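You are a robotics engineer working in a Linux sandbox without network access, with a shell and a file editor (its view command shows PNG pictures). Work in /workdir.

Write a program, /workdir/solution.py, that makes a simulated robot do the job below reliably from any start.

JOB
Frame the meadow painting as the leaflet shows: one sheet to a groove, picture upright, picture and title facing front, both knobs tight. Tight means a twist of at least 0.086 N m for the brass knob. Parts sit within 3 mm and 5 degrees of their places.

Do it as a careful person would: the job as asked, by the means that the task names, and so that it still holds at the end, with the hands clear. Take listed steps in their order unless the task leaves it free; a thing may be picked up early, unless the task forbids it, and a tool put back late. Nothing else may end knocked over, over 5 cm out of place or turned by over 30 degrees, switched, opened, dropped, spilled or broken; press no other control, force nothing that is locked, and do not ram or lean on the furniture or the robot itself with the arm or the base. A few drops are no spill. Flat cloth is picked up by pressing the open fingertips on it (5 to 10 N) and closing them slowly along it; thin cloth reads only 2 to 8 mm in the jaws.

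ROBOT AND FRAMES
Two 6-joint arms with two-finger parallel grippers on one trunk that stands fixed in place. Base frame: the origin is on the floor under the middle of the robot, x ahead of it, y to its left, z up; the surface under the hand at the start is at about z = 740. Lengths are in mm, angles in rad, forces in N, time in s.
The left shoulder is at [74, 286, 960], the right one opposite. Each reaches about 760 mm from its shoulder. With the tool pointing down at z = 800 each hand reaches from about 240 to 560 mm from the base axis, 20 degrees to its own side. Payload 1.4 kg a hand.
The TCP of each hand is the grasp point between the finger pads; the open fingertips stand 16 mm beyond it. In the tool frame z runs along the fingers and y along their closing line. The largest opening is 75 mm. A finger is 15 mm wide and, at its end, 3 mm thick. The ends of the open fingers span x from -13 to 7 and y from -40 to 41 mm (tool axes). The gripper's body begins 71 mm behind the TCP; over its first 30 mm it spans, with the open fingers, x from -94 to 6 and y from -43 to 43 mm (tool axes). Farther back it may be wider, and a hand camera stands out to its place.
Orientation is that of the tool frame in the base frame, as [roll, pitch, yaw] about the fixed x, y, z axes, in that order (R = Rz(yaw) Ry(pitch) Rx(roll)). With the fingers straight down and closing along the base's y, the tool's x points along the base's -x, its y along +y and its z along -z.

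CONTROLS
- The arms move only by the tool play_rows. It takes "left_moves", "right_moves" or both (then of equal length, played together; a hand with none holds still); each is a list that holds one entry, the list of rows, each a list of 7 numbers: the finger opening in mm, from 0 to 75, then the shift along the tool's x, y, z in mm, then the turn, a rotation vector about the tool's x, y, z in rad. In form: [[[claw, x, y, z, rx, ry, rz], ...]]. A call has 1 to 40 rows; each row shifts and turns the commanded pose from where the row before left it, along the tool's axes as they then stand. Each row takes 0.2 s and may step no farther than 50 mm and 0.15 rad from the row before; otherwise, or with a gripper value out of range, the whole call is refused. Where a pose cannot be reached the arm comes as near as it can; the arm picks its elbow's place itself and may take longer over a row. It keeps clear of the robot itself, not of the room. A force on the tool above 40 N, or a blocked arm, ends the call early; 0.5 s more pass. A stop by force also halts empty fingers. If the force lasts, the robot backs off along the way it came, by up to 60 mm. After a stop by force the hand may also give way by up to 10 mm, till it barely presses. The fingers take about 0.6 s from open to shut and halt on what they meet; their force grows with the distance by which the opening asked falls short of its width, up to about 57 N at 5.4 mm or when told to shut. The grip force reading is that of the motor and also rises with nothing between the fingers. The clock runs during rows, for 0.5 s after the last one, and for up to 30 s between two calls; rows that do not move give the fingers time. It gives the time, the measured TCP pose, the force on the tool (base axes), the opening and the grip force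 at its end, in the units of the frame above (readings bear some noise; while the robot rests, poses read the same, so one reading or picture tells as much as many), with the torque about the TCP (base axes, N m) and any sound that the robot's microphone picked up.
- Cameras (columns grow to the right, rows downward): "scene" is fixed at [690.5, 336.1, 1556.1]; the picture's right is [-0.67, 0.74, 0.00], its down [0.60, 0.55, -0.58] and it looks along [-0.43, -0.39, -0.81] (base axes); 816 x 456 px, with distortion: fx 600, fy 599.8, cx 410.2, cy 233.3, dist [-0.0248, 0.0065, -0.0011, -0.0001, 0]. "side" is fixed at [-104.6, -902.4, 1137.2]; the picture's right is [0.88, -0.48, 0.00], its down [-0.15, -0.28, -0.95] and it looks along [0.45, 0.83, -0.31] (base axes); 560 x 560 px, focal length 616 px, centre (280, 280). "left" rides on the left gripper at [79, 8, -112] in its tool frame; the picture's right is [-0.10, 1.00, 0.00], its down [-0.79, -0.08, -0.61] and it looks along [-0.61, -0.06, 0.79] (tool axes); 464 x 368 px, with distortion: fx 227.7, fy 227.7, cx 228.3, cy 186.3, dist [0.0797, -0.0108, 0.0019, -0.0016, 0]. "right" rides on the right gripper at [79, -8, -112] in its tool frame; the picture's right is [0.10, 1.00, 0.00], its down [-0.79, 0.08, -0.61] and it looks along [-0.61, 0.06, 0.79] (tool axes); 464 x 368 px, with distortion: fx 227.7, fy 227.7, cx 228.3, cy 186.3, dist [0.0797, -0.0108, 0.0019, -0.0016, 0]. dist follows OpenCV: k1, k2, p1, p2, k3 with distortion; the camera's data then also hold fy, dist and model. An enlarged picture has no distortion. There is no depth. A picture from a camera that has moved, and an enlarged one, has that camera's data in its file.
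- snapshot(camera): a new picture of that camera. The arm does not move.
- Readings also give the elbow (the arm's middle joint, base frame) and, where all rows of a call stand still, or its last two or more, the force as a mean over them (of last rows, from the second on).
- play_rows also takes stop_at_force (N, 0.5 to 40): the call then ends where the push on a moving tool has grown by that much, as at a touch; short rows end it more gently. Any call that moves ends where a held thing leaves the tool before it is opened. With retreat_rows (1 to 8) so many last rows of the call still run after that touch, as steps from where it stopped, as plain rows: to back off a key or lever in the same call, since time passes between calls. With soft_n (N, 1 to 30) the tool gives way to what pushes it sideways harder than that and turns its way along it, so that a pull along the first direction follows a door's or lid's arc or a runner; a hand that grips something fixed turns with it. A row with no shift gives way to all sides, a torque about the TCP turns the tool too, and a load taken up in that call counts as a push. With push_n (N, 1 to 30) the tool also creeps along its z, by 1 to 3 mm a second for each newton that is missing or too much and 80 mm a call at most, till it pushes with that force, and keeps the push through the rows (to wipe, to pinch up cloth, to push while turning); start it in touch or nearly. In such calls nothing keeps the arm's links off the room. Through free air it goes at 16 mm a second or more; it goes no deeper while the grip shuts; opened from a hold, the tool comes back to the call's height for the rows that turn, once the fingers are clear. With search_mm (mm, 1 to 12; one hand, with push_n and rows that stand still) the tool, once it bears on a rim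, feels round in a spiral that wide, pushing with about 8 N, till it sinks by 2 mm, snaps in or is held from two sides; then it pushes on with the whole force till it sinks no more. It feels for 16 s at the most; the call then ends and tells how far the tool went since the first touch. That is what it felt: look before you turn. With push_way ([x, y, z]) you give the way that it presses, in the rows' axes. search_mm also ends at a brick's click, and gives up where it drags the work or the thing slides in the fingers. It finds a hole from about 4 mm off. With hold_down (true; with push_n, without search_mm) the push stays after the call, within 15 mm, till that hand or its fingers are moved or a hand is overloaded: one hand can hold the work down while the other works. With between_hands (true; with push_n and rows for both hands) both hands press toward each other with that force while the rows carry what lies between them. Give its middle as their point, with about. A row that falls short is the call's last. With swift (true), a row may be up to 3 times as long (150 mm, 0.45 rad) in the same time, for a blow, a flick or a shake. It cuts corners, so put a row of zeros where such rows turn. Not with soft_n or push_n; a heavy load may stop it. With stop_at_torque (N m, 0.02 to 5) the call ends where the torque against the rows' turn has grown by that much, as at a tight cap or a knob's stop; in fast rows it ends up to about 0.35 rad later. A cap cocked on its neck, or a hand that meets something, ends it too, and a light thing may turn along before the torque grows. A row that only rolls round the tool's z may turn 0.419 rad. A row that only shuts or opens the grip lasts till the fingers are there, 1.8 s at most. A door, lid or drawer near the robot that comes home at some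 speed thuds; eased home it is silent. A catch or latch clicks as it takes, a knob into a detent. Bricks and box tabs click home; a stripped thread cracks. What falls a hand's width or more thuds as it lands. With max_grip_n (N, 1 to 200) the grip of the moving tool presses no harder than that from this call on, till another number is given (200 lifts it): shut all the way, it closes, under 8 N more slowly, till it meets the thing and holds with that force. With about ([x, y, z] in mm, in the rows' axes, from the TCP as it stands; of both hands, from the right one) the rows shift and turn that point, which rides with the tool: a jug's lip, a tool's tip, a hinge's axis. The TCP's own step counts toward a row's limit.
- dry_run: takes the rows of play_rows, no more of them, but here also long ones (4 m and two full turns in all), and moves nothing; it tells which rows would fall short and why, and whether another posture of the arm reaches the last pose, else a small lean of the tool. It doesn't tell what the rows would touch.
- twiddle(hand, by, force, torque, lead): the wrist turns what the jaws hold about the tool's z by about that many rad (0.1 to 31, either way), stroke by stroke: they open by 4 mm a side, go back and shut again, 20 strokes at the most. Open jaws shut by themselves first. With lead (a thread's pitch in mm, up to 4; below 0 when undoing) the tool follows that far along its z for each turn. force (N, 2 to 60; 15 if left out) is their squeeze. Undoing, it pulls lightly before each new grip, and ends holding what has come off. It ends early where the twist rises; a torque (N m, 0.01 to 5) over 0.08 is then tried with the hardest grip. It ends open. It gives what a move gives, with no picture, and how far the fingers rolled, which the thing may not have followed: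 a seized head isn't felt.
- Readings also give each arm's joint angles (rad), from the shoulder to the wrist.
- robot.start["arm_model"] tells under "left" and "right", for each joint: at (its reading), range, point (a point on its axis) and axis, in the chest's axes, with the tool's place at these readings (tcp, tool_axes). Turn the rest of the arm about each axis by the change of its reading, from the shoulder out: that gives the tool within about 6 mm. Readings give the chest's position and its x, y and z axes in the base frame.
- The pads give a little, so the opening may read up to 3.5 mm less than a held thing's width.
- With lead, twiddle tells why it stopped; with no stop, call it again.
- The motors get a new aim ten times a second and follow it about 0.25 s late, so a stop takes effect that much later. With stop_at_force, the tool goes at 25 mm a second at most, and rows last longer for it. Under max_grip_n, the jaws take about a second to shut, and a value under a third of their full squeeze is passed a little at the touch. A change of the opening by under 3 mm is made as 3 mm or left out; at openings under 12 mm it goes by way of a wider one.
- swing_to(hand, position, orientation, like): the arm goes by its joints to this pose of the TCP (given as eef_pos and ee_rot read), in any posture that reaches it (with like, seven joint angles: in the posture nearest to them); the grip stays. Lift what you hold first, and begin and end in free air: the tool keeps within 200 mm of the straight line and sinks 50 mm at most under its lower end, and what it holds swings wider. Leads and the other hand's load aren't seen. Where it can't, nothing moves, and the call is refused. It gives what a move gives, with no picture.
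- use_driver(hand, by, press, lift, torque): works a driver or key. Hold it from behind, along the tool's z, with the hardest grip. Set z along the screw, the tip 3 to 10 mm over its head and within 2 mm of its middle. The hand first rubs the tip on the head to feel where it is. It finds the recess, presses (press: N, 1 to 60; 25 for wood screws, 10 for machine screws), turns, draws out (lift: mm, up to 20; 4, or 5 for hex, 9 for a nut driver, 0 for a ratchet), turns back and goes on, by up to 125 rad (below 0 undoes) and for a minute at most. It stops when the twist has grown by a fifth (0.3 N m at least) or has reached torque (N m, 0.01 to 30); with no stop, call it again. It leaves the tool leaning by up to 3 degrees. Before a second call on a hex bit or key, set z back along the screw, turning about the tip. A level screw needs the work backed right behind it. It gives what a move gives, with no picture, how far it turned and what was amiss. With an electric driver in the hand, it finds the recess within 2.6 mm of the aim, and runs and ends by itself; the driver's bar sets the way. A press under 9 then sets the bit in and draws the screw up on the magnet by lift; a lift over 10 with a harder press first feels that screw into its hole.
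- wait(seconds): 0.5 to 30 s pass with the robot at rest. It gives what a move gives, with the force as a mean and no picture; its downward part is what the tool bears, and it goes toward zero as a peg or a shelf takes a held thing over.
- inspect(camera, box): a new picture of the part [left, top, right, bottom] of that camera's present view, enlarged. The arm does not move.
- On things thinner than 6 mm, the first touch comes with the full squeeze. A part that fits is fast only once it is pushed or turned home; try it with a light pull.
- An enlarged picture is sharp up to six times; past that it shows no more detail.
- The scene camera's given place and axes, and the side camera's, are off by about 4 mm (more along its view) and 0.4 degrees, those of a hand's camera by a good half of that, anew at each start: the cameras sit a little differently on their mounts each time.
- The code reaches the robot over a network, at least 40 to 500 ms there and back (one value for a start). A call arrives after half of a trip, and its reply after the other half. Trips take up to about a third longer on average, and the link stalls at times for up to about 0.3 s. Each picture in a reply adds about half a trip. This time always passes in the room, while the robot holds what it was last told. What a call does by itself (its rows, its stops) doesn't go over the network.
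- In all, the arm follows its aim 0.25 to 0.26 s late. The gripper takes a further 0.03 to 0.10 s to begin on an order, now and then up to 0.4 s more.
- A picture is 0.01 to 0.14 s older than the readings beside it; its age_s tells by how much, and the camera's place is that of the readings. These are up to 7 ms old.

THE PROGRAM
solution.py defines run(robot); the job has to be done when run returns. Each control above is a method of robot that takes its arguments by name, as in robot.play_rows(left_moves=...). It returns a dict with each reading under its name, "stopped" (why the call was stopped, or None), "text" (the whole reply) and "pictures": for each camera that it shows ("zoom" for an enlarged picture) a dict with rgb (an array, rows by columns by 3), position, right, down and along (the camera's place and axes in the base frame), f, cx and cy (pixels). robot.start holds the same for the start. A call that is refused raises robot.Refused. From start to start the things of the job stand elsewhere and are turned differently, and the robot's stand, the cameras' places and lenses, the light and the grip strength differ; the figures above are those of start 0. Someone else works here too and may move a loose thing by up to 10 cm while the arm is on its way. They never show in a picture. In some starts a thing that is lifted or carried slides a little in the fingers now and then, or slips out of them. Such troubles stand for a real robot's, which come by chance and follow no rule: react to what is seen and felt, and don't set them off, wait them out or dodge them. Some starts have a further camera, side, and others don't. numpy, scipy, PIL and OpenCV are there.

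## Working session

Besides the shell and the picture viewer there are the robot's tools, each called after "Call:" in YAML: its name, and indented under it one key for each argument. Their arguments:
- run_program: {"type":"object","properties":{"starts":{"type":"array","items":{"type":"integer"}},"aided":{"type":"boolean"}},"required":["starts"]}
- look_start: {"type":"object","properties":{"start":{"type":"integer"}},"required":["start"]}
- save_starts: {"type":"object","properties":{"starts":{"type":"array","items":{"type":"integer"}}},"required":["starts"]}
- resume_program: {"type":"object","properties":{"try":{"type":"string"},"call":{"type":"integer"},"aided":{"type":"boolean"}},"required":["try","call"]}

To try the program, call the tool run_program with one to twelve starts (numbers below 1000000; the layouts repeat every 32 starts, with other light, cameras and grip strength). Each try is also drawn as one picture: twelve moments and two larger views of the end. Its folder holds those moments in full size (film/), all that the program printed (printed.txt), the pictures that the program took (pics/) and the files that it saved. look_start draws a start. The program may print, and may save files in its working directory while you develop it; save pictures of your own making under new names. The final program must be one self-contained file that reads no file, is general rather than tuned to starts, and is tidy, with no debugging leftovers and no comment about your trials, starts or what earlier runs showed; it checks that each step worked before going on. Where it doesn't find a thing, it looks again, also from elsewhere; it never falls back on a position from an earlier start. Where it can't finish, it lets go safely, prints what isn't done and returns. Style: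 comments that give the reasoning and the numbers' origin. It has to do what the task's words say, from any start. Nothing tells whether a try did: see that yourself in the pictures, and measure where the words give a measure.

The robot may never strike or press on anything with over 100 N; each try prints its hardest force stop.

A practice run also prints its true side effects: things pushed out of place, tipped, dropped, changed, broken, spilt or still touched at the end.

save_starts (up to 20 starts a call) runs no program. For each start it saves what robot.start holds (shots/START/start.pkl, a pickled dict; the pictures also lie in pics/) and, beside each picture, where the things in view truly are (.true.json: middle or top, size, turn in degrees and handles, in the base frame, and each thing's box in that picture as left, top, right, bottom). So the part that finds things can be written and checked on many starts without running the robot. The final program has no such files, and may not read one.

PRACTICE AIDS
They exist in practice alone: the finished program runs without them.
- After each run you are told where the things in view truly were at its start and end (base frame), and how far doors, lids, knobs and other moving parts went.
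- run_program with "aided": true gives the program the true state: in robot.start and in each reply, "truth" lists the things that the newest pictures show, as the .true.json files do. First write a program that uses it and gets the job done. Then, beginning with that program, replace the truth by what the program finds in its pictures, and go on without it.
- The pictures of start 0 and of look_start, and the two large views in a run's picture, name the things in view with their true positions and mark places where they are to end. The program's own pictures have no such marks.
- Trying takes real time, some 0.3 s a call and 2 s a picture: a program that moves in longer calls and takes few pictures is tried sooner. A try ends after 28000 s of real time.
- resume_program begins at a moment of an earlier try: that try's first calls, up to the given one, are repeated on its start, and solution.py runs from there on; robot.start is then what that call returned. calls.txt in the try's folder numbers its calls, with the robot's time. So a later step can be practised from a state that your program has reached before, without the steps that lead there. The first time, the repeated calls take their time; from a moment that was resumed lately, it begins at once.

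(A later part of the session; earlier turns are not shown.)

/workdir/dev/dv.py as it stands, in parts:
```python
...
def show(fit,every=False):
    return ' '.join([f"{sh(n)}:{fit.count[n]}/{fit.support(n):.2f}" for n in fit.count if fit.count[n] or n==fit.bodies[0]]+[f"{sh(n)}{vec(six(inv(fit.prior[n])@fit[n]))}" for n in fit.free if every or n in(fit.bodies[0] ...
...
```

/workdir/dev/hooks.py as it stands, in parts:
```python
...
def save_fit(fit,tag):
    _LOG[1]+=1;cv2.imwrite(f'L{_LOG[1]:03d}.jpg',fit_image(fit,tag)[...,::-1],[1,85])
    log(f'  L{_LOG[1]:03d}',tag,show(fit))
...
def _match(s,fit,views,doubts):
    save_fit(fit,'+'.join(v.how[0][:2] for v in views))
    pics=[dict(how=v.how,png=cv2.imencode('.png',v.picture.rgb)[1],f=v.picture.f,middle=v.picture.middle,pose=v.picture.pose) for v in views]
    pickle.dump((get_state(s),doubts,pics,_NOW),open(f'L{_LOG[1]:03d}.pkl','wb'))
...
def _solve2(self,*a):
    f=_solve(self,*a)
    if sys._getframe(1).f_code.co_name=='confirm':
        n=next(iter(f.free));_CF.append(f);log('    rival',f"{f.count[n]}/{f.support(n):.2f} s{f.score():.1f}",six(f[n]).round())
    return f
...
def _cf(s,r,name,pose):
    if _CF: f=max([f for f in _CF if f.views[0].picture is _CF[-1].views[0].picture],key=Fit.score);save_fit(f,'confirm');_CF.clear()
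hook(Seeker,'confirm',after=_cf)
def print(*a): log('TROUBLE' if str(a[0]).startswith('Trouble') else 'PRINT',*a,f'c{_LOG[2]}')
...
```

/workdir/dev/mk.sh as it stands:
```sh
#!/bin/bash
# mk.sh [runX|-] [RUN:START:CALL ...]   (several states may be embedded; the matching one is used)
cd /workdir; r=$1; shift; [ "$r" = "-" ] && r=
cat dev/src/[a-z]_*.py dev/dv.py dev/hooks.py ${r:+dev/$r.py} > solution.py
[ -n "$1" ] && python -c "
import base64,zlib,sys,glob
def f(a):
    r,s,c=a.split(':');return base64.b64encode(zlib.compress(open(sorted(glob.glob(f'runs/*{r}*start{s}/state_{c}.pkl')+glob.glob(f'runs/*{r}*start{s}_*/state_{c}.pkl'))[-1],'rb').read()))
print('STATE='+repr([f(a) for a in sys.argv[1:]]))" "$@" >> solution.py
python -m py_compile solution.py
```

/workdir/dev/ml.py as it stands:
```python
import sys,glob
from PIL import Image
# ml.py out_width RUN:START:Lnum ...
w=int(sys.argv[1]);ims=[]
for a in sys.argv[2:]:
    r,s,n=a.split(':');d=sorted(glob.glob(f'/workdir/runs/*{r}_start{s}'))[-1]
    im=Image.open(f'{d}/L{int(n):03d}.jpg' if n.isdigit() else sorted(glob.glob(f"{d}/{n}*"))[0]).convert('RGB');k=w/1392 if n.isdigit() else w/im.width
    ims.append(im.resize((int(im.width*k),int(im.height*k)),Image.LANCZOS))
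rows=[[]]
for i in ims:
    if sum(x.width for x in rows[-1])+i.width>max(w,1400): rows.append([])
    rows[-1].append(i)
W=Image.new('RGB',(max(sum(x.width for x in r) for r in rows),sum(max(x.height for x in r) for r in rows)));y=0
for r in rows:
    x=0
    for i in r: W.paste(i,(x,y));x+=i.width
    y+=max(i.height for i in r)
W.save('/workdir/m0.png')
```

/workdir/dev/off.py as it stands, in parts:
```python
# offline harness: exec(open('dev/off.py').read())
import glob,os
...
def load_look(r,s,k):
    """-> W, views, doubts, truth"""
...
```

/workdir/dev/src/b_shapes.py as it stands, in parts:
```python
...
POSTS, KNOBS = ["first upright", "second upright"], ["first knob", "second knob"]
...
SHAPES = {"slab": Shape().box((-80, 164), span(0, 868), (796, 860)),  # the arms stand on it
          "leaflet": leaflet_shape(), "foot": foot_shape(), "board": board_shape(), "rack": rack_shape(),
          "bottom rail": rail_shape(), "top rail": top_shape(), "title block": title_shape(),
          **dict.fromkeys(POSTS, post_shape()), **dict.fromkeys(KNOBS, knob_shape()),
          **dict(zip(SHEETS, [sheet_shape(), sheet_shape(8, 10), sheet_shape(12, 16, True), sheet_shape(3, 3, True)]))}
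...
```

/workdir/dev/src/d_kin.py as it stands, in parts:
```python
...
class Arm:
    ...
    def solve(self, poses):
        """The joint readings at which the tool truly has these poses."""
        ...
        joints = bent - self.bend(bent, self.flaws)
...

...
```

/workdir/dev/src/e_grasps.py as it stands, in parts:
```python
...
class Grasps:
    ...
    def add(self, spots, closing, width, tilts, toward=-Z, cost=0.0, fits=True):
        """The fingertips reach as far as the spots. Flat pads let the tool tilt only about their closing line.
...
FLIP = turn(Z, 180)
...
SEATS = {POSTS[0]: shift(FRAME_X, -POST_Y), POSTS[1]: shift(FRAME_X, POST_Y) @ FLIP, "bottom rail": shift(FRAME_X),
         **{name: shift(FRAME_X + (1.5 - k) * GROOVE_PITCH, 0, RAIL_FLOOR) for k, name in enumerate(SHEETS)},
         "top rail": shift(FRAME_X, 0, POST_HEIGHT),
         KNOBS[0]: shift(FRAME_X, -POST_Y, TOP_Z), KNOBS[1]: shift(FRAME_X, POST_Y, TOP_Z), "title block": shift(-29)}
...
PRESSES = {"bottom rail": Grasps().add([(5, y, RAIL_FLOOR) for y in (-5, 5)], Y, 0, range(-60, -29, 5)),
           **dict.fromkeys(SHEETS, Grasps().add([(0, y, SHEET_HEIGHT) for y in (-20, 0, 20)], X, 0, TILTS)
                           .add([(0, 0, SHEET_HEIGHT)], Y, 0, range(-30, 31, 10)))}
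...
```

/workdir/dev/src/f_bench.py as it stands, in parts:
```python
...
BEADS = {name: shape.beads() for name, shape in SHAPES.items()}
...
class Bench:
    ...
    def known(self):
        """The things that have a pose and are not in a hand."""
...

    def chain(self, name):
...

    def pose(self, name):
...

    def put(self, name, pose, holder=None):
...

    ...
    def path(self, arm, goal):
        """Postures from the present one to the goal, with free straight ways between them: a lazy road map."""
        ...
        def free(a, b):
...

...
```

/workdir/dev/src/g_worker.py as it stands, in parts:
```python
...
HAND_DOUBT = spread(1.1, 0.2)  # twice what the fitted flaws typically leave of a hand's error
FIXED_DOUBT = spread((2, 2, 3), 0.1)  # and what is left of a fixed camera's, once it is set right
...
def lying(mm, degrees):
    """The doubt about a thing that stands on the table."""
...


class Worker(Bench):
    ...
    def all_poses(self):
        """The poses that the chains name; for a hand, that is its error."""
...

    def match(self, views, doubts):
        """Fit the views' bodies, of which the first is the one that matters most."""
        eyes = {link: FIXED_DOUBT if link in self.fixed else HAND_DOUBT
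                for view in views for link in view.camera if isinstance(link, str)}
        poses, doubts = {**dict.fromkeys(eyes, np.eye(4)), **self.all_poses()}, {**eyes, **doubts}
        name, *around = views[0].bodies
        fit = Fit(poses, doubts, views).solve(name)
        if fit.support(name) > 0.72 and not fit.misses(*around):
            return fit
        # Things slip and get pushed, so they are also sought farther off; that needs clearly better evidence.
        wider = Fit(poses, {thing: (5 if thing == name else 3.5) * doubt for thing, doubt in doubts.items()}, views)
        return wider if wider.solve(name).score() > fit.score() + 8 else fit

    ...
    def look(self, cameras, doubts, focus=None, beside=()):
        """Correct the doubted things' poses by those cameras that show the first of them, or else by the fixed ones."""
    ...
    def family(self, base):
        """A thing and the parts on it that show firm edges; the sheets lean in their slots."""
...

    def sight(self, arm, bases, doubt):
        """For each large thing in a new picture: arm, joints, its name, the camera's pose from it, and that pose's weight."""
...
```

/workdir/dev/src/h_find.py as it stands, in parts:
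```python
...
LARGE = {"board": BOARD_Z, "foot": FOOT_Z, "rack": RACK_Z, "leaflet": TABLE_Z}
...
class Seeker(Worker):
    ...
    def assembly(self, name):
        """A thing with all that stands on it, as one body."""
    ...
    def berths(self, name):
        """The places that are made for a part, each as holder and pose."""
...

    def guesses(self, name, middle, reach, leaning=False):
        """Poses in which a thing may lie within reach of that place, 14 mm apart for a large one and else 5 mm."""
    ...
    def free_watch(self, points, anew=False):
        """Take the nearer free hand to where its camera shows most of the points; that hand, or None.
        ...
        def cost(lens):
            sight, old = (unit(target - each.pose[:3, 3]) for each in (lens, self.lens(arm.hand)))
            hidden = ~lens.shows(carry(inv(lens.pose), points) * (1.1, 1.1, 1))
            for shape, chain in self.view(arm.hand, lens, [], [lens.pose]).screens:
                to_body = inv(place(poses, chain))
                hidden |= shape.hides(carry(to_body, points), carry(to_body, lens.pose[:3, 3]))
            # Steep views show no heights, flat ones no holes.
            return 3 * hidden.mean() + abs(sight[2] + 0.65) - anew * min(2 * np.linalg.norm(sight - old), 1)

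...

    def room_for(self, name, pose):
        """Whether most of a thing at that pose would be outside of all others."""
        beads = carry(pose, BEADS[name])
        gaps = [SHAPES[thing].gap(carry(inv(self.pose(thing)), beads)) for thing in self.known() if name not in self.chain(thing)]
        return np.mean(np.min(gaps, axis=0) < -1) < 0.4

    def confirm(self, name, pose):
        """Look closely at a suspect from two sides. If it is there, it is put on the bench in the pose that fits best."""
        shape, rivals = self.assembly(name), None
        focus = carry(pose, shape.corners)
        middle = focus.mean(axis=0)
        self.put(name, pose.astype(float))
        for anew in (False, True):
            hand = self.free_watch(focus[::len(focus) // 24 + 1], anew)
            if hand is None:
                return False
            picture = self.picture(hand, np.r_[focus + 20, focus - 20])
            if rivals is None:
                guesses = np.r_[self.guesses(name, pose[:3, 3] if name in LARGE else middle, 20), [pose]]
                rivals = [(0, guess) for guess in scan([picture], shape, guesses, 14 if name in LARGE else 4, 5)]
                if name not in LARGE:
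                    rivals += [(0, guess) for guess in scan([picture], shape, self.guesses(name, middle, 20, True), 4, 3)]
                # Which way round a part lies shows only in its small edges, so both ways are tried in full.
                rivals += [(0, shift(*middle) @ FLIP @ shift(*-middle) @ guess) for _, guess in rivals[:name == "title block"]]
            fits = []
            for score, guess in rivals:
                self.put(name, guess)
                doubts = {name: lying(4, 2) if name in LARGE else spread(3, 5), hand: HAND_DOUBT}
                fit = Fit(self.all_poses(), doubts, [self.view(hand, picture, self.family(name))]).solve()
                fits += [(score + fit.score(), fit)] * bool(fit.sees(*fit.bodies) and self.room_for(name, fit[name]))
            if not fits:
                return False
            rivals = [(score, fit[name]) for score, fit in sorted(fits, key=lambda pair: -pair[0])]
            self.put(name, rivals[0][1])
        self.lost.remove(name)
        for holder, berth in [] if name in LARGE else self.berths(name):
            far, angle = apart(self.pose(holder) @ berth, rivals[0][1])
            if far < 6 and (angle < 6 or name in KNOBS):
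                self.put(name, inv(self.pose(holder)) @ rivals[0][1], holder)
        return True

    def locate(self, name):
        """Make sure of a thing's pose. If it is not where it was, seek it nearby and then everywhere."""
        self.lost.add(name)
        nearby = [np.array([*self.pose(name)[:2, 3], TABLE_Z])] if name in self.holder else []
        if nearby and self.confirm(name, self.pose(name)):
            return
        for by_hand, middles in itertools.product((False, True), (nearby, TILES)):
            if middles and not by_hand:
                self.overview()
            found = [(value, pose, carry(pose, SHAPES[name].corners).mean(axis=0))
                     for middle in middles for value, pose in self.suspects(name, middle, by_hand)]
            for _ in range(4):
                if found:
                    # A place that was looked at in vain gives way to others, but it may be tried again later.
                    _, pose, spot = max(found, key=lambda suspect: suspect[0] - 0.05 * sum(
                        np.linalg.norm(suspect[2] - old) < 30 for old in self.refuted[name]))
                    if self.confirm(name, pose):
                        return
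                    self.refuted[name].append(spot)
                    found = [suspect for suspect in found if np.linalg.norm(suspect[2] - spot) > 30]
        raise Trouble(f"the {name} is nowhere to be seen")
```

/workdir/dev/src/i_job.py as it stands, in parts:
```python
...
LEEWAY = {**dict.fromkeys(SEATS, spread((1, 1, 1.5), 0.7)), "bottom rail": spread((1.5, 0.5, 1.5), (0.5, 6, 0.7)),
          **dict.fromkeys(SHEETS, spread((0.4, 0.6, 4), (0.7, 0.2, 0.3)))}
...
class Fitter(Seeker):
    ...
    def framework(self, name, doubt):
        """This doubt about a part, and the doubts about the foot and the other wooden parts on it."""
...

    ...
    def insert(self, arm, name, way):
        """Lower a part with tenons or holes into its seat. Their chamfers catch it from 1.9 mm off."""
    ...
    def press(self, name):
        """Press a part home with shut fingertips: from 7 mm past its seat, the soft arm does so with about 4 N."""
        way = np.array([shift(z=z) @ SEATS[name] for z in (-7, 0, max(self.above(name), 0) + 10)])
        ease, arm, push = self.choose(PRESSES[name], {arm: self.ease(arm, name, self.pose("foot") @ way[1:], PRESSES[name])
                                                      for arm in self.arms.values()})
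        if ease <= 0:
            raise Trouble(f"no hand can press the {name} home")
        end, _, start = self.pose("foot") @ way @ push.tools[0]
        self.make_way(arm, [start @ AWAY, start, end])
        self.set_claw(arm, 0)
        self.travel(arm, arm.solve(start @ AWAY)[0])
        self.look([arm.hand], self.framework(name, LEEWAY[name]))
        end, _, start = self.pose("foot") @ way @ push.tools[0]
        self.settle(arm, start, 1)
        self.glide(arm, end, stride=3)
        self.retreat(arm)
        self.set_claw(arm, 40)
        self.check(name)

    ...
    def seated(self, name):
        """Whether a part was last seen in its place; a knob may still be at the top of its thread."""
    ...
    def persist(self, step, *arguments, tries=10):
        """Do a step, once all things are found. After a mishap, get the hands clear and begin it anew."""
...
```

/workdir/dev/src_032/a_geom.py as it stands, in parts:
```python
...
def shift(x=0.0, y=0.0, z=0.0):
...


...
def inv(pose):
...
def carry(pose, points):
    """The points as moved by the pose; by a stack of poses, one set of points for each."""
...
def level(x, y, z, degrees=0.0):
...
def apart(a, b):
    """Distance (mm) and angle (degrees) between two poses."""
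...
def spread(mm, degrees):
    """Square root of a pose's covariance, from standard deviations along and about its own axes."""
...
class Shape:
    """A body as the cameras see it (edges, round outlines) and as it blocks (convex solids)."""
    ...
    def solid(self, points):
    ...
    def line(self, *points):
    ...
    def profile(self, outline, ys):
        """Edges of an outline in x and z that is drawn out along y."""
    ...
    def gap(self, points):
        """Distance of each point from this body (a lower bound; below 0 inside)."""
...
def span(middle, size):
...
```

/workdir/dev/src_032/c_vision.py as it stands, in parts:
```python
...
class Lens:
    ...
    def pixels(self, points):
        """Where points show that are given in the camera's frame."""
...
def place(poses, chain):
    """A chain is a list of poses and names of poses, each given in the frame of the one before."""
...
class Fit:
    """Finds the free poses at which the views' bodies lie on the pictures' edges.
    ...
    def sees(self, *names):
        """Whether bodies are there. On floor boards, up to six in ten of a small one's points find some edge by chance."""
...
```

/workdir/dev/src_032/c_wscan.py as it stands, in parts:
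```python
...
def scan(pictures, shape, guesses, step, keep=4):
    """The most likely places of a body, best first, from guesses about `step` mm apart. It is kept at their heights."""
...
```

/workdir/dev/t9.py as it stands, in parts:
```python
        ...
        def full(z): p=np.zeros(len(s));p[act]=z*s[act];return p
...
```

View /workdir/m0.png

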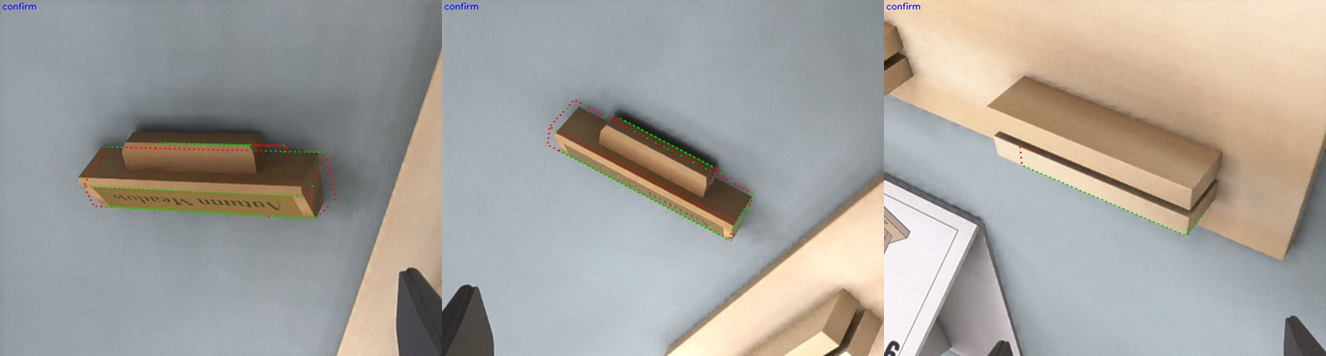

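```bash
cd /workdir; cat > /tmp/e5.py <<'EOF'
import sys;sys.path.insert(0,'dev');from sub import sub
s=open('dev/src/h_find.py').read()
a=s.index('    def room_for(self');b=s.index('    def locate(self')
s=s[:a]+'''    def room_for(self, name, pose):
        """Whether a thing at that pose would be outside of all others, but for its tenon and its very surface."""
        beads = BEADS[name][BEADS[name][:, 2] >= 0] if name in SEATS else BEADS[name]
        core = carry(pose, 0.7 * beads + 0.3 * beads.mean(axis=0))
        gaps = [SHAPES[thing].gap(carry(inv(self.pose(thing)), core)) for thing in self.known() if name not in self.chain(thing)]
        return np.mean(np.min(gaps, axis=0) < -0.5) < 0.2

    def confirm(self, name, pose):
        """Look closely at a suspect from two sides. If it is there, it is put on the bench in the pose that fits best."""
        shape, views = self.assembly(name), []
        focus = carry(pose, shape.corners)
        middle = focus.mean(axis=0)
        self.put(name, pose.astype(float))
        for anew in (False, True):
            hand = self.free_watch(focus[::len(focus) // 24 + 1], anew)
            if hand is None:
                return False
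            picture = self.picture(hand, np.r_[focus + 20, focus - 20])
            views.append(self.view(hand, picture, self.family(name), [picture.pose, f"picture {len(views)}"]))
        pictures = [view.picture for view in views]
        if name in LARGE:
            rivals = scan(pictures, shape, self.guesses(name, pose[:3, 3], 20), 14, 3)
        else:
            rivals = [rival for leaning in (False, True) for rival in scan(pictures, shape, self.guesses(name, middle, 20, leaning), 4)]
        # Which way round a part lies shows only in its small edges, so both ways are tried in full.
        rivals += [shift(*middle) @ FLIP @ shift(*-middle) @ rival for rival in rivals[:name == "title block"]]
        fits = []
        for rival in [pose, *rivals]:
            self.put(name, rival)
            fit = self.attempt(views, {name: lying(4, 2) if name in LARGE else spread(3, 5)}).solve(name)
            fits += [fit] * bool(fit.sees(*fit.bodies) and self.room_for(name, fit[name]))
        self.put(name, max(fits, key=Fit.score)[name] if fits else pose)
        if fits:
            self.lost.remove(name)
            self.berth(name)
        return bool(fits)

    def berth(self, name):
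        """Count a part to the thing in whose slot or on whose spot it was found. In the frame it may be wedged aslant."""
        for holder, berth in [] if name in LARGE else self.berths(name):
            far, angle = apart(self.pose(holder) @ berth, self.pose(name))
            leeway = 3 if holder == "foot" and name in PRESSES else 1
            if far < 6 * leeway and (angle < 7 * leeway or name in KNOBS):
                self.put(name, inv(self.pose(holder)) @ self.pose(name), holder)

'''+s[b:]
s=s.replace("3 * hidden.mean() + abs(sight[2] + 0.65)","4 * hidden.mean() + 2 * abs(sight[2] + 0.7)")
open('dev/src/h_find.py','w').write(s)
sub('g_worker.py','''    def match(self, views, doubts):
        """Fit the views' bodies, of which the first is the one that matters most."""
        eyes = {link: FIXED_DOUBT if link in self.fixed else HAND_DOUBT
                for view in views for link in view.camera if isinstance(link, str)}
        poses, doubts = {**dict.fromkeys(eyes, np.eye(4)), **self.all_poses()}, {**eyes, **doubts}
        name, *around = views[0].bodies
        fit = Fit(poses, doubts, views).solve(name)
''','''    def attempt(self, views, doubts):
        """A fit that is yet to be solved, in which the views' cameras are in doubt as well."""
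        eyes = {link: FIXED_DOUBT if link in self.fixed else HAND_DOUBT
                for view in views for link in view.camera if isinstance(link, str)}
        return Fit({**dict.fromkeys(eyes, np.eye(4)), **self.all_poses()}, {**eyes, **doubts}, views)

    def match(self, views, doubts):
        """Fit the views' bodies, of which the first is the one that matters most."""
        name, *around = views[0].bodies
        fit = self.attempt(views, doubts).solve(name)
''')
sub('g_worker.py','''Fit(poses, {thing: (5 if thing == name else 3.5) * doubt for thing, doubt in doubts.items()}, views)''','''Fit(fit.prior, {thing: (5 if thing == name else 3.5) * doubt for thing, doubt in fit.free.items()}, views)''')
sub('i_job.py','''        self.look([arm.hand], self.framework(name, LEEWAY[name]))
        end, _, start''','''        self.look([arm.hand], {"foot": lying(1.2, 0.4)}, beside=POSTS)
        end, _, start''')
s=open('dev/hooks.py').read()
s=s.replace("""f=max([f for f in _CF if f.views[0].picture is _CF[-1].views[0].picture],key=Fit.score);save_fit(f,'confirm');_CF.clear()""","""f=max(_CF,key=Fit.score);_match(s,f,f.views,{name:spread(3,5)});_CF.clear()""")
open('dev/hooks.py','w').write(s)
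EOF
python /tmp/e5.py; grep -n "def scan" -A3 dev/src/c_wscan.py | head -3; grep -n "return best\|return \[\]" dev/src/c_wscan.py
cat > dev/run36.py <<'EOF'
_dr=dev_resume
def dev_resume(W):
    n=next(n for n in SEATS if W.holder[n]!='foot');W.lost.add(n)
    if n=='title block': W.put(n,level(245,90,748,-78))
    W.persist(W.bring,n);print('done',n,W.seated(n))
EOF
dev/mk.sh run36 032:7:873 032:3:568
```

```text
66:def scan(pictures, shape, guesses, step, keep=4):
67-    """The most likely places of a body, best first, from guesses about `step` mm apart. It is kept at their heights."""
68-    def ranked(poses, *how):
81:        return []
96:    return best
```

Call:
resume_program:
  try: "032_start7"
  call: 873
  aided: true

```text
start 7: the program ran to its end; ended at 1696 s after 4 calls; force stops 0; side effects: none; picture: runs/036_start7/film.png
truly, at the start (base frame, mm): frame foot middle [382.0, -61.0, 751.0], turned -83.0 degrees; frame upright middle [403.0, -249.0, 845.0], turned -88.0 degrees; frame upright middle [405.0, -319.0, 845.0], turned -88.0 degrees; bottom rail middle [245.0, -129.0, 755.0], turned -25.0 degrees; top rail middle [287.0, -386.0, 771.0], turned -88.0 degrees; title block middle [248.0, 7.0, 752.0], turned -161.0 degrees; clear pane middle [339.0, 291.0, 823.0], turned -89.0 degrees; window mount middle [338.0, 151.0, 823.0], turned -89.0 degrees; meadow painting middle [441.0, 293.0, 823.0], turned -89.0 degrees; backing board middle [444.0, 153.0, 823.0], turned -89.0 degrees; brass knob middle [279.0, -236.0, 772.0], turned -88.0 degrees; brass knob middle [280.0, -281.0, 772.0], turned -88.0 degrees; frame parts board middle [344.0, -339.0, 750.0], turned -88.0 degrees; sheet rack middle [389.0, 222.0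, 755.0], turned -89.0 degrees; frame leaflet middle [630.0, -11.0, 873.0], turned -90.0 degrees
truly, at the end (base frame, mm): frame foot middle [437.0, -58.0, 751.0], turned -94.0 degrees; frame upright middle [448.0, -120.0, 847.0], turned -94.0 degrees; frame upright middle [456.0, 2.0, 847.0], turned 85.0 degrees; bottom rail middle [451.0, -59.0, 767.0], turned -94.0 degrees; top rail middle [453.0, -58.0, 929.0], turned 87.0 degrees; title block middle [256.0, 170.0, 748.0], turned -161.0 degrees; clear pane middle [443.0, -58.0, 850.0], turned -93.0 degrees; window mount middle [449.0, -59.0, 850.0], turned -93.0 degrees; meadow painting middle [455.0, -59.0, 850.0], turned -93.0 degrees; backing board middle [461.0, -60.0, 850.0], turned -93.0 degrees; brass knob middle [450.0, -123.0, 950.0], turned -2.0 degrees; brass knob middle [458.0, 5.0, 950.0], turned 13.0 degrees; sheet rack middle [388.0, 222.0, 755.0], turned -89.0 degrees; frame parts board middle [345.0, -340.0, 750.0], turned -89.0 degrees; frame leaflet middle [630.0, -11.0, 873.0], turned -90.0 degrees
crash KeyError('picture 0')
```

Call:
resume_program:
  try: "032_start3"
  call: 568
  aided: true

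```text
start 3: the program ran to its end; ended at 1036 s after 4 calls; force stops 0; side effects: none; picture: runs/037_start3/film.png
truly, at the start (base frame, mm): frame foot middle [512.0, -26.0, 751.0], turned -82.0 degrees; frame upright middle [534.0, -208.0, 845.0], turned -93.0 degrees; frame upright middle [530.0, -278.0, 845.0], turned -93.0 degrees; bottom rail middle [584.0, -392.0, 760.0], turned -55.0 degrees; top rail middle [407.0, -335.0, 771.0], turned -93.0 degrees; title block middle [305.0, -262.0, 752.0], turned 10.0 degrees; clear pane middle [419.0, 316.0, 823.0], turned -88.0 degrees; window mount middle [421.0, 176.0, 823.0], turned -88.0 degrees; meadow painting middle [522.0, 320.0, 823.0], turned -88.0 degrees; backing board middle [527.0, 180.0, 823.0], turned -88.0 degrees; brass knob middle [411.0, -185.0, 772.0], turned -93.0 degrees; brass knob middle [409.0, -230.0, 772.0], turned -93.0 degrees; sheet rack middle [471.0, 248.0, 755.0], turned -88.0 degrees; frame parts board middle [468.0, -293.0, 750.0], turned -93.0 degrees
truly, at the end (base frame, mm): frame foot middle [432.0, -21.0, 751.0], turned -88.0 degrees; frame upright middle [448.0, -81.0, 846.0], turned -88.0 degrees; frame upright middle [444.0, 41.0, 846.0], turned 92.0 degrees; bottom rail middle [443.0, -20.0, 772.0], turned 92.0 degrees; top rail middle [407.0, -335.0, 771.0], turned -93.0 degrees; title block middle [305.0, -262.0, 752.0], turned 10.0 degrees; clear pane middle [419.0, 316.0, 823.0], turned -88.0 degrees; window mount middle [421.0, 176.0, 823.0], turned -88.0 degrees; meadow painting middle [522.0, 320.0, 823.0], turned -88.0 degrees; backing board middle [527.0, 180.0, 823.0], turned -88.0 degrees; brass knob middle [411.0, -185.0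, 772.0], turned -93.0 degrees; brass knob middle [409.0, -230.0, 772.0], turned -93.0 degrees; frame parts board middle [468.0, -293.0, 750.0], turned -93.0 degrees; sheet rack middle [471.0, 248.0, 755.0], turned -88.0 degrees; frame leaflet middle [724.0, -60.0, 873.0], turned -101.0 degrees
crash KeyError('picture 0')
```

```bash
cd /workdir; grep -h FAILED runs/036*/trace.txt | cut -c1-600 | tail -c 300; sed -i "s/n=next(iter(f.free));_CF/n=f.bodies[0];_CF/" dev/hooks.py; dev/mk.sh run36 032:7:873 032:3:568
```

```text
LARGE else spread(3, 5)}).solve(name)   File "solution.py", line 2634, in _solve2     n=next(iter(f.free));_CF.append(f);log('    rival',f"{f.count[n]}/{f.support(n):.2f} s{f.score():.1f}",six(f[n]).round())                                                           ~~~~~~~^^^ KeyError: 'picture 0' 
```

Call:
resume_program:
  try: "032_start7"
  call: 873
  aided: true

```text
start 7: the program ran to its end; ended at 1970 s after 125 calls; force stops 0; side effects: none; picture: runs/038_start7/film.png
truly, at the start (base frame, mm): frame foot middle [382.0, -61.0, 751.0], turned -83.0 degrees; frame upright middle [403.0, -249.0, 845.0], turned -88.0 degrees; frame upright middle [405.0, -319.0, 845.0], turned -88.0 degrees; bottom rail middle [245.0, -129.0, 755.0], turned -25.0 degrees; top rail middle [287.0, -386.0, 771.0], turned -88.0 degrees; title block middle [248.0, 7.0, 752.0], turned -161.0 degrees; clear pane middle [339.0, 291.0, 823.0], turned -89.0 degrees; window mount middle [338.0, 151.0, 823.0], turned -89.0 degrees; meadow painting middle [441.0, 293.0, 823.0], turned -89.0 degrees; backing board middle [444.0, 153.0, 823.0], turned -89.0 degrees; brass knob middle [279.0, -236.0, 772.0], turned -88.0 degrees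; brass knob middle [280.0, -281.0, 772.0], turned -88.0 degrees; frame parts board middle [344.0, -339.0, 750.0], turned -88.0 degrees; sheet rack middle [389.0, 222.0, 755.0], turned -89.0 degrees; frame leaflet middle [630.0, -11.0, 873.0], turned -90.0 degrees
truly, at the end (base frame, mm): frame foot middle [436.0, -58.0, 751.0], turned -94.0 degrees; frame upright middle [447.0, -120.0, 846.0], turned -94.0 degrees; frame upright middle [454.0, 2.0, 846.0], turned 85.0 degrees; bottom rail middle [451.0, -59.0, 767.0], turned -94.0 degrees; top rail middle [450.0, -58.0, 929.0], turned 87.0 degrees; title block middle [407.0, -56.0, 766.0], turned -94.0 degrees; clear pane middle [441.0, -58.0, 850.0], turned -93.0 degrees; window mount middle [448.0, -59.0, 850.0], turned -93.0 degrees; meadow painting middle [454.0, -59.0, 850.0], turned -93.0 degrees; backing board middle [460.0, -60.0, 850.0], turned -93.0 degrees; brass knob middle [447.0, -123.0, 950.0], turned -2.0 degrees; brass knob middle [454.0, 5.0, 950.0], turned 13.0 degrees; sheet rack middle [389.0, 222.0, 755.0], turned -89.0 degrees; frame leaflet middle [630.0, -11.0, 873.0], turned -90.0 degrees; frame parts board middle [345.0, -340.0, 750.0], turned -89.0 degrees
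```

Call:
resume_program:
  try: "032_start3"
  call: 568
  aided: true

```text
start 3: the program ran to its end; ended at 1054 s after 15 calls; force stops 0; side effects: none; picture: runs/039_start3/film.png
truly, at the start (base frame, mm): frame foot middle [512.0, -26.0, 751.0], turned -82.0 degrees; frame upright middle [534.0, -208.0, 845.0], turned -93.0 degrees; frame upright middle [530.0, -278.0, 845.0], turned -93.0 degrees; bottom rail middle [584.0, -392.0, 760.0], turned -55.0 degrees; top rail middle [407.0, -335.0, 771.0], turned -93.0 degrees; title block middle [305.0, -262.0, 752.0], turned 10.0 degrees; clear pane middle [419.0, 316.0, 823.0], turned -88.0 degrees; window mount middle [421.0, 176.0, 823.0], turned -88.0 degrees; meadow painting middle [522.0, 320.0, 823.0], turned -88.0 degrees; backing board middle [527.0, 180.0, 823.0], turned -88.0 degrees; brass knob middle [411.0, -185.0, 772.0], turned -93.0 degrees; brass knob middle [409.0, -230.0, 772.0], turned -93.0 degrees; sheet rack middle [471.0, 248.0, 755.0], turned -88.0 degrees; frame parts board middle [468.0, -293.0, 750.0], turned -93.0 degrees
truly, at the end (base frame, mm): frame foot middle [432.0, -21.0, 751.0], turned -88.0 degrees; frame upright middle [448.0, -81.0, 846.0], turned -88.0 degrees; frame upright middle [444.0, 41.0, 846.0], turned 92.0 degrees; bottom rail middle [446.0, -20.0, 767.0], turned 92.0 degrees; top rail middle [407.0, -335.0, 771.0], turned -93.0 degrees; title block middle [305.0, -262.0, 752.0], turned 10.0 degrees; clear pane middle [419.0, 316.0, 823.0], turned -88.0 degrees; window mount middle [421.0, 176.0, 823.0], turned -88.0 degrees; meadow painting middle [522.0, 320.0, 823.0], turned -88.0 degrees; backing board middle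 [527.0, 180.0, 823.0], turned -88.0 degrees; brass knob middle [411.0, -185.0, 772.0], turned -93.0 degrees; brass knob middle [409.0, -230.0, 772.0], turned -93.0 degrees; frame parts board middle [468.0, -293.0, 750.0], turned -93.0 degrees; sheet rack middle [471.0, 248.0, 755.0], turned -88.0 degrees; frame leaflet middle [724.0, -60.0, 873.0], turned -101.0 degrees
```

```bash
cd /workdir; for r in 038 039; do cat runs/${r}_start*/trace.txt | grep -v "settle\|^park" | cut -c1-170 | head -50; echo; done
```

```text
locate title block c873
    rival 0/0.00 s-0.0 [245.0 90 748.0 0 0 -78.0]
  confirm title block False [245.0 90 748.0 0 0 -78.0] -> [245.  90. 752.] h-78 lean0 truth ([256.0, 170.0, 748.0], -71.0, 90) None c877
  L001 le+le title:0/0.00 title[0 0.2 -0.1 0.3 0.2 0.3]
  slab [-8.6 -1.6 0 0 0 0.2] foot-truth [-9.5 1.6 0]
  suspects [245.0 90] 0.55@245,175 0.47@245,175 0.42@244,168
    rival 418/0.66 s39.2 [245.0 175.0 749.0 55.0 77.0 -54.0]
    rival 379/0.59 s35.1 [247.0 176.0 749.0 55.0 77.0 -54.0]
    rival 255/0.58 s34.9 [249.0 180 748.0 2.0 -2.0 109.0]
    rival 217/0.54 s31.9 [244.0 177.0 749.0 3.0 -3.0 109.0]
    rival 162/0.43 s25.5 [249.0 169.0 746.0 -69.0 -98.0 -45.0]
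    rival 314/0.49 s29.0 [246.0 177.0 751.0 62.0 87.0 -50]
    rival 256/0.42 s25.2 [245.0 178.0 748.0 44.0 62.0 -60]
    rival 282/0.51 s30.2 [245.0 178.0 753.0 119.0 -85.0 50]
    rival 267/0.66 s38.7 [248.0 171.0 745.0 -8.0 4.0 109.0]
    rival 258/0.45 s26.3 [248.0 170 749.0 -86.0 59.0 82.0]
  confirm title block False [245.0 175.0 748.0 54.0 78.0 -54.0] -> [246. 171. 748.] h155 lean90 truth ([256.0, 170.0, 748.0], -71.0, 90) None c886
  L002 le+le title:418/0.66 title[-1.0 0.6 -0.6 0.7 0 0.6]
  slab [-8.5 -1.6 0 0 0 0.2] foot-truth [-9.5 1.6 0]
  suspects [290 -575.0] 0.24@407,-623 0.24@407,-648 0.24@407,-639
  suspects [520 -575.0] 0.25@406,-546 0.25@552,-600 0.25@553,-549
  suspects [290 -345.0] 0.27@323,-259 0.15@177,-223 0.23@323,-251
  suspects [520 -345.0] 0.15@449,-310 0.16@450,-380 0.16@451,-408
  suspects [290 -115.0] 0.24@176,-29 0.19@176,-81 0.24@175,-10
  suspects [520 -115.0] 0.14@418,-76 0.13@419,-68 0.11@419,-60
  suspects [290 115.0] 0.53@245,175 0.45@245,175 0.37@245,168
  suspects [290 575.0] 0.13@153,660 0.06@153,482 0.08@153,476
  suspects [520 575.0] 0.13@464,619 0.15@458,610 0.13@466,610
    rival 534/0.72 s43.1 [244.0 175.0 749.0 55.0 77.0 -55.0]
    rival 533/0.72 s43.0 [244.0 175.0 749.0 55.0 77.0 -55.0]
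    rival 532/0.72 s42.6 [245.0 175.0 749.0 55.0 77.0 -55.0]
    rival 534/0.72 s42.6 [243.0 174.0 749.0 55.0 77.0 -55.0]
    rival 398/0.52 s30.8 [254.0 178.0 750 55.0 77.0 -55.0]
    rival 210/0.44 s26.2 [246.0 179.0 748.0 12.0 -9.0 109.0]
    rival 430/0.58 s33.9 [244.0 175.0 749.0 55.0 77.0 -54.0]
    rival 534/0.72 s42.3 [244.0 175.0 749.0 55.0 77.0 -55.0]
    rival 401/0.53 s30.5 [244.0 176.0 751.0 56.0 76.0 -54.0]
    rival 253/0.38 s22.3 [248.0 169.0 748.0 -86.0 60 81.0]
  confirm title block True [245.0 175.0 748.0 54.0 78.0 -54.0] -> [246. 171. 749.] h4 lean90 truth ([256.0, 170.0, 748.0], -71.0, 90) None c917
  L003 le+le title:534/0.72 title[-1.3 -0.9 -0.3 1.3 -0.1 0.4]
STATE title block call 917 cpu24
take left title block tool[-11 0 4 0 90 0] c917
  L004 le title:182/0.58 title[0.2 -0.1 0.5 0.1 -0.2 -0.1]
TROUBLE Trouble: the title block is not where it should be. c920
withdraw left c920
retreat left c920
withdraw right c921
retreat right c921
locate title block c922
    rival 454/0.67 s40.3 [246.0 175.0 749.0 55.0 77.0 -55.0]

locate bottom rail c568
    rival 251/0.87 s51.9 [445.0 -25.0 767.0 1.0 -16.0 2.0]
    rival 170/0.46 s26.8 [440 -23.0 766.0 0 -6.0 2.0]
    rival 155/0.43 s25.2 [442.0 -20 764.0 0 -6.0 1.0]
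    rival 166/0.45 s26.9 [437.0 -27.0 772.0 2.0 1.0 -178.0]
    rival 146/0.42 s25.2 [437.0 -16.0 772.0 2.0 -1.0 -179.0]
    rival 131/0.45 s27.3 [448.0 -22.0 768.0 -120 36.0 126.0]
    rival 108/0.55 s32.7 [445.0 -6.0 763.0 -57.0 11.0 -145.0]
    rival 99/0.56 s33.3 [446.0 -9.0 761.0 8.0 42.0 23.0]
    rival 112/0.56 s33.5 [444.0 0 763.0 -57.0 10 -146.0]
  confirm bottom rail True [445.0 -28.0 769.0 4.0 -15.0 0] -> [444. -25. 772.] h2 lean16 truth ([443.0, -20.0, 772.0], 182.0, 16) foot c572
  L001 ri+ri bottom:251/0.87 bottom[-0.4 2.5 -2.3 -2.4 -1.3 2.2]
STATE bottom rail call 572 cpu4
press bottom rail c572
  above 5.23
  L002 le foot:137/0.74 u1:63/0.84 u2:40/0.36 foot[0.5 0.9 0 0 0 -0.3]
retreat left c578
  L003 ri+le+si bottom:382/0.79 foot:458/0.83 u1:219/0.87 u2:245/0.92 bottom[-0.2 -0.3 0.2 -0.1 1.0 -0.1] foot[-0.4 0.4 0 0 0 0.3]
    sits bottom [-0.2 -0.3 0.2 -0.1 1.0 -0.1] err[-0.1 -0.8 0.2] tilt1/0 c583
PRINT done bottom rail True c583
END c583 cpu5
```

```bash
cd /workdir; . dev/env; python dev/ml.py 1392 038:7:3; grep -v "settle\|^park\|rival\|suspects" runs/038_start7/trace.txt | sed -n '20,200p' | cut -c1-150 | grep -v "^withdraw\|^retreat" | tail -48
```

```text
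  L005 le+le title:454/0.67 title[-1.1 0 -0.4 -0.3 -0.1 0.3]
  slab [-8.5 3.6 0 0 0 0.2] foot-truth [-9.5 1.6 0]
  confirm title block True [245.0 174.0 748.0 54.0 78.0 -54.0] -> [247. 172. 749.] h7 lean90 truth ([256.0, 170.0, 748.0], -71.0, 90) None c935
  L006 le+le title:438/0.73 title[-1.3 0.7 -1.3 0.5 -0.2 0.7]
STATE title block call 935 cpu35
take left title block tool[-12 0 0 0 60 0] c935
  L007 le title:199/0.58 title[0.4 -1.3 0.7 0.3 -1.6 -0.4]
  width 66.60 of 68.00 58.90 [0 0 0.5 0 0 0]
hand_over left title block tool[0 2 13 127 127 0]  c942
  L008 le+ri title:171/0.77 title[-1.2 0 0.3 0 -0.1 0]
  width 15.30 of 16.00 59.20 [-0.1 0 -0.2 0 0 0]
set_down right title block  c954
  L009 ri title:61/0.78 title[-0.2 0 -0.8 -0.1 0 0]
let_go right title block  c960
locate title block c962
  confirm title block True [262.0 155.0 748.0 0 0 84.0] -> [264. 157. 752.] h84 lean1 truth ([272.0, 154.0, 752.0], 83.0, 0) None c966
  L010 le+le title:259/0.78 title[-0.1 -0.1 0.5 -0.5 -0.5 0.6]
take right title block tool[-8 0 18 0 135 0] c966
  L011 ri title:284/0.92 title[-1.2 -0.3 0.8 0.5 0 -0.1]
  width 66.90 of 68.00 58.80 [1.2 0 0.3 0 0.1 0]
fit_part right title block c974
  L012 ri+le+le title:450/0.83 foot:364/0.88 u1:70/0.88 u2:197/0.89 bottom:76/0.92 title[1.0 0 0.4 0.3 0.3 -0.2] foot[0.7 -0.7 0 0 0 -0.3]
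  L013 ri+le+le+le title:696/0.83 foot:517/0.87 u1:79/0.85 u2:200/0.90 bottom:117/0.92 title[1.2 0 0.4 0.3 0.2 -0.2] foot[0.3 -0.5 0 0 0 -0.4]
  L014 ri+le+le+le+le title:901/0.84 foot:690/0.87 u1:81/0.87 u2:201/0.90 bottom:127/0.88 title[1.3 0 0.4 0.3 0.1 -0.2] foot[0.1 -0.4 0 0 0 -0.5]
    at title [-2.1 1.1 16.7 0.3 0.4 0.5] err[1.1 0 0.7] tilt1/1 c983
insert right title block  c983
  L015 ri+le+le title:564/0.84 foot:390/0.84 u1:17/0.85 u2:129/0.85 bottom:60/0.87 title[-0.2 0 0 0 0.1 0] foot[-0.3 0.7 0 0 0 0]
  L016 ri+le+le+le title:795/0.86 foot:535/0.83 u1:17/0.77 u2:131/0.87 bottom:111/0.86 title[-0.1 0 0 0 0.1 0.1] foot[-0.4 0.7 0 0 0 -0.1]
    at title [-0.3 -0.5 11.4 0.1 0.1 0.3] err[0.7 0.4 0.4] tilt0/0 c990
  above 6.84
wiggle right title block  2.50 c991
  above 0.90
  above 0.90
  above 0.90
  above 0.35
  above 0.35
  above 0.35
let_go right title block foot 14 c994
  L017 ri+le title:501/0.97 foot:299/1.00 u1:30/0.70 u2:18/0.45 bottom:154/0.75 title[-0.6 -0.1 0.5 0.1 -0.3 -0.2] foot[-0.5 0.5 0 0 0 -0.1]
    sits title [-0.6 -0.1 0.5 0.1 -0.3 -0.2] err[-0.5 -0.2 0.5] tilt0/0 c998
PRINT done title block True c998
END c998 cpu58
```

View /workdir/m0.png

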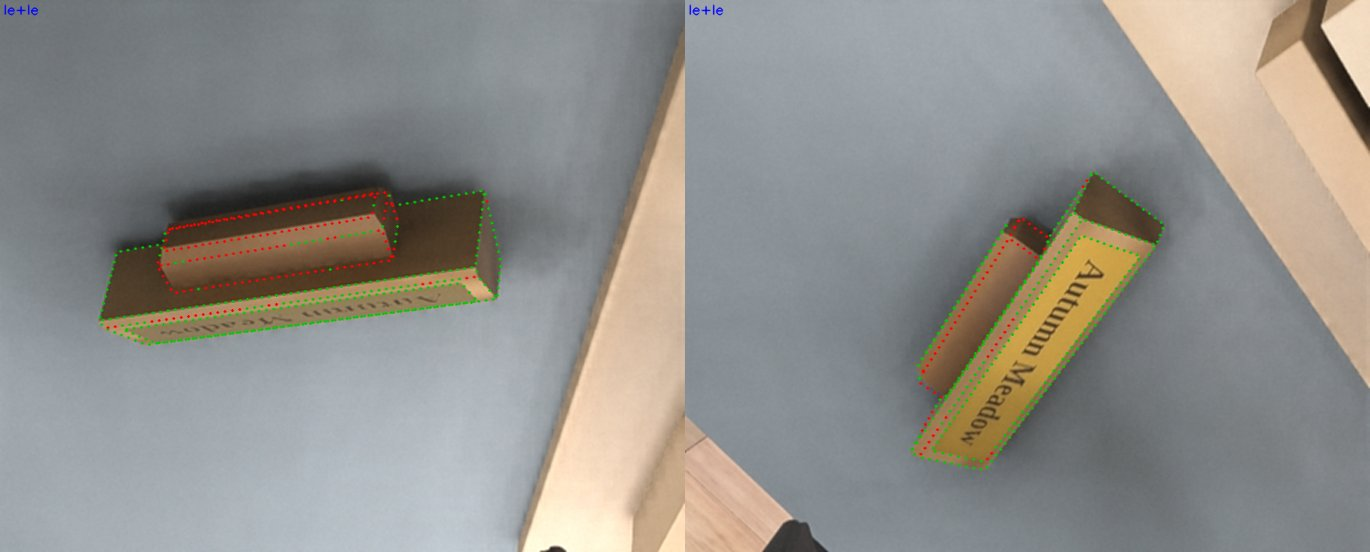

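```bash
cd /workdir; . dev/env; sed -n 158,163p dev/src/a_geom.py; cat > /tmp/t7.py <<'EOF'
exec(open('dev/off.py').read())
n='title block';ims=[]
def mk(x0=-4,x1=4,y=20,d=8):
    section, ys = [(-8, 0), (8, 0), (8, 16), (0, 16), (-8, 2)], span(0, 68)
    s=Shape().profile(section, ys).solid([(x, y, z) for x, z in section for y in ys])
    low, high = (-7.5, 3.5), (-1.1, 14.8)
    return s.line(*[(x, y, z) for (x, z), y in ((low, -31), (low, 31), (high, 31), (high, -31), (low, -31))])
full=SHAPES[n];SHAPES[n]=mk()
for k in(3,6):
    W,views,doubts,now=load_look('038',7,k);f=W.attempt(views,doubts).solve(n);print(show(f))
    for v in views:
        P=v.picture;T=inv(place(f.poses(),v.camera))@f[n];K=5
        c=P.pixels(carry(T,np.array([(0,0,-2.)])))[0];im=cv2.resize(P.rgb,None,fx=K,fy=K,interpolation=cv2.INTER_CUBIC)
        im=(255*(im/255)**.6).astype(np.uint8)
        for x,y,z in itertools.product((-4,4),(-20,20),(0,-6.5)): cv2.circle(im,tuple(((P.pixels(carry(T,np.array([(x,y,z)],float)))[0]+.5)*K).astype(int)),3,(255,0,0),-1)
        for x,y in itertools.product((-2.5,2.5),(-18.5,18.5)): cv2.circle(im,tuple(((P.pixels(carry(T,np.array([(x,y,-8.)])))[0]+.5)*K).astype(int)),3,(0,0,255),-1)
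        for x,y in itertools.product((-8,8),(-34,34)): cv2.circle(im,tuple(((P.pixels(carry(T,np.array([(x,y,0.)])))[0]+.5)*K).astype(int)),3,(0,255,0),-1)
        c=(c*K).astype(int);ims.append(np.pad(im,((500,500),(500,500),(0,0)))[c[1]+500-300:c[1]+500+300,c[0]+500-440:c[0]+500+440])
cv2.imwrite('m0.png',cv2.resize(np.vstack([np.hstack(ims[:2]),np.hstack(ims[2:])]),None,fx=.8,fy=.8,interpolation=cv2.INTER_AREA)[...,::-1])
EOF
python /tmp/t7.py
```

```text
    def tenon(self, x, y, depth, chamfer=1.5):
        """A tenon of these half widths under the origin."""
        self.box((-x, x), (-y, y), (chamfer - depth, 0)).rim((chamfer - x, x - chamfer), (chamfer - y, y - chamfer), -depth)
        return self.solid([(a * (x - less), b * (y - less), chamfer - depth - less)
                           for a, b, less in itertools.product((-1, 1), (-1, 1), (0, chamfer))])

title:457/0.86 title[-0.1 -0.1 0 0 0 0]
title:395/0.90 title[-0.2 0.1 -0.3 0 -0.1 0.1]
```

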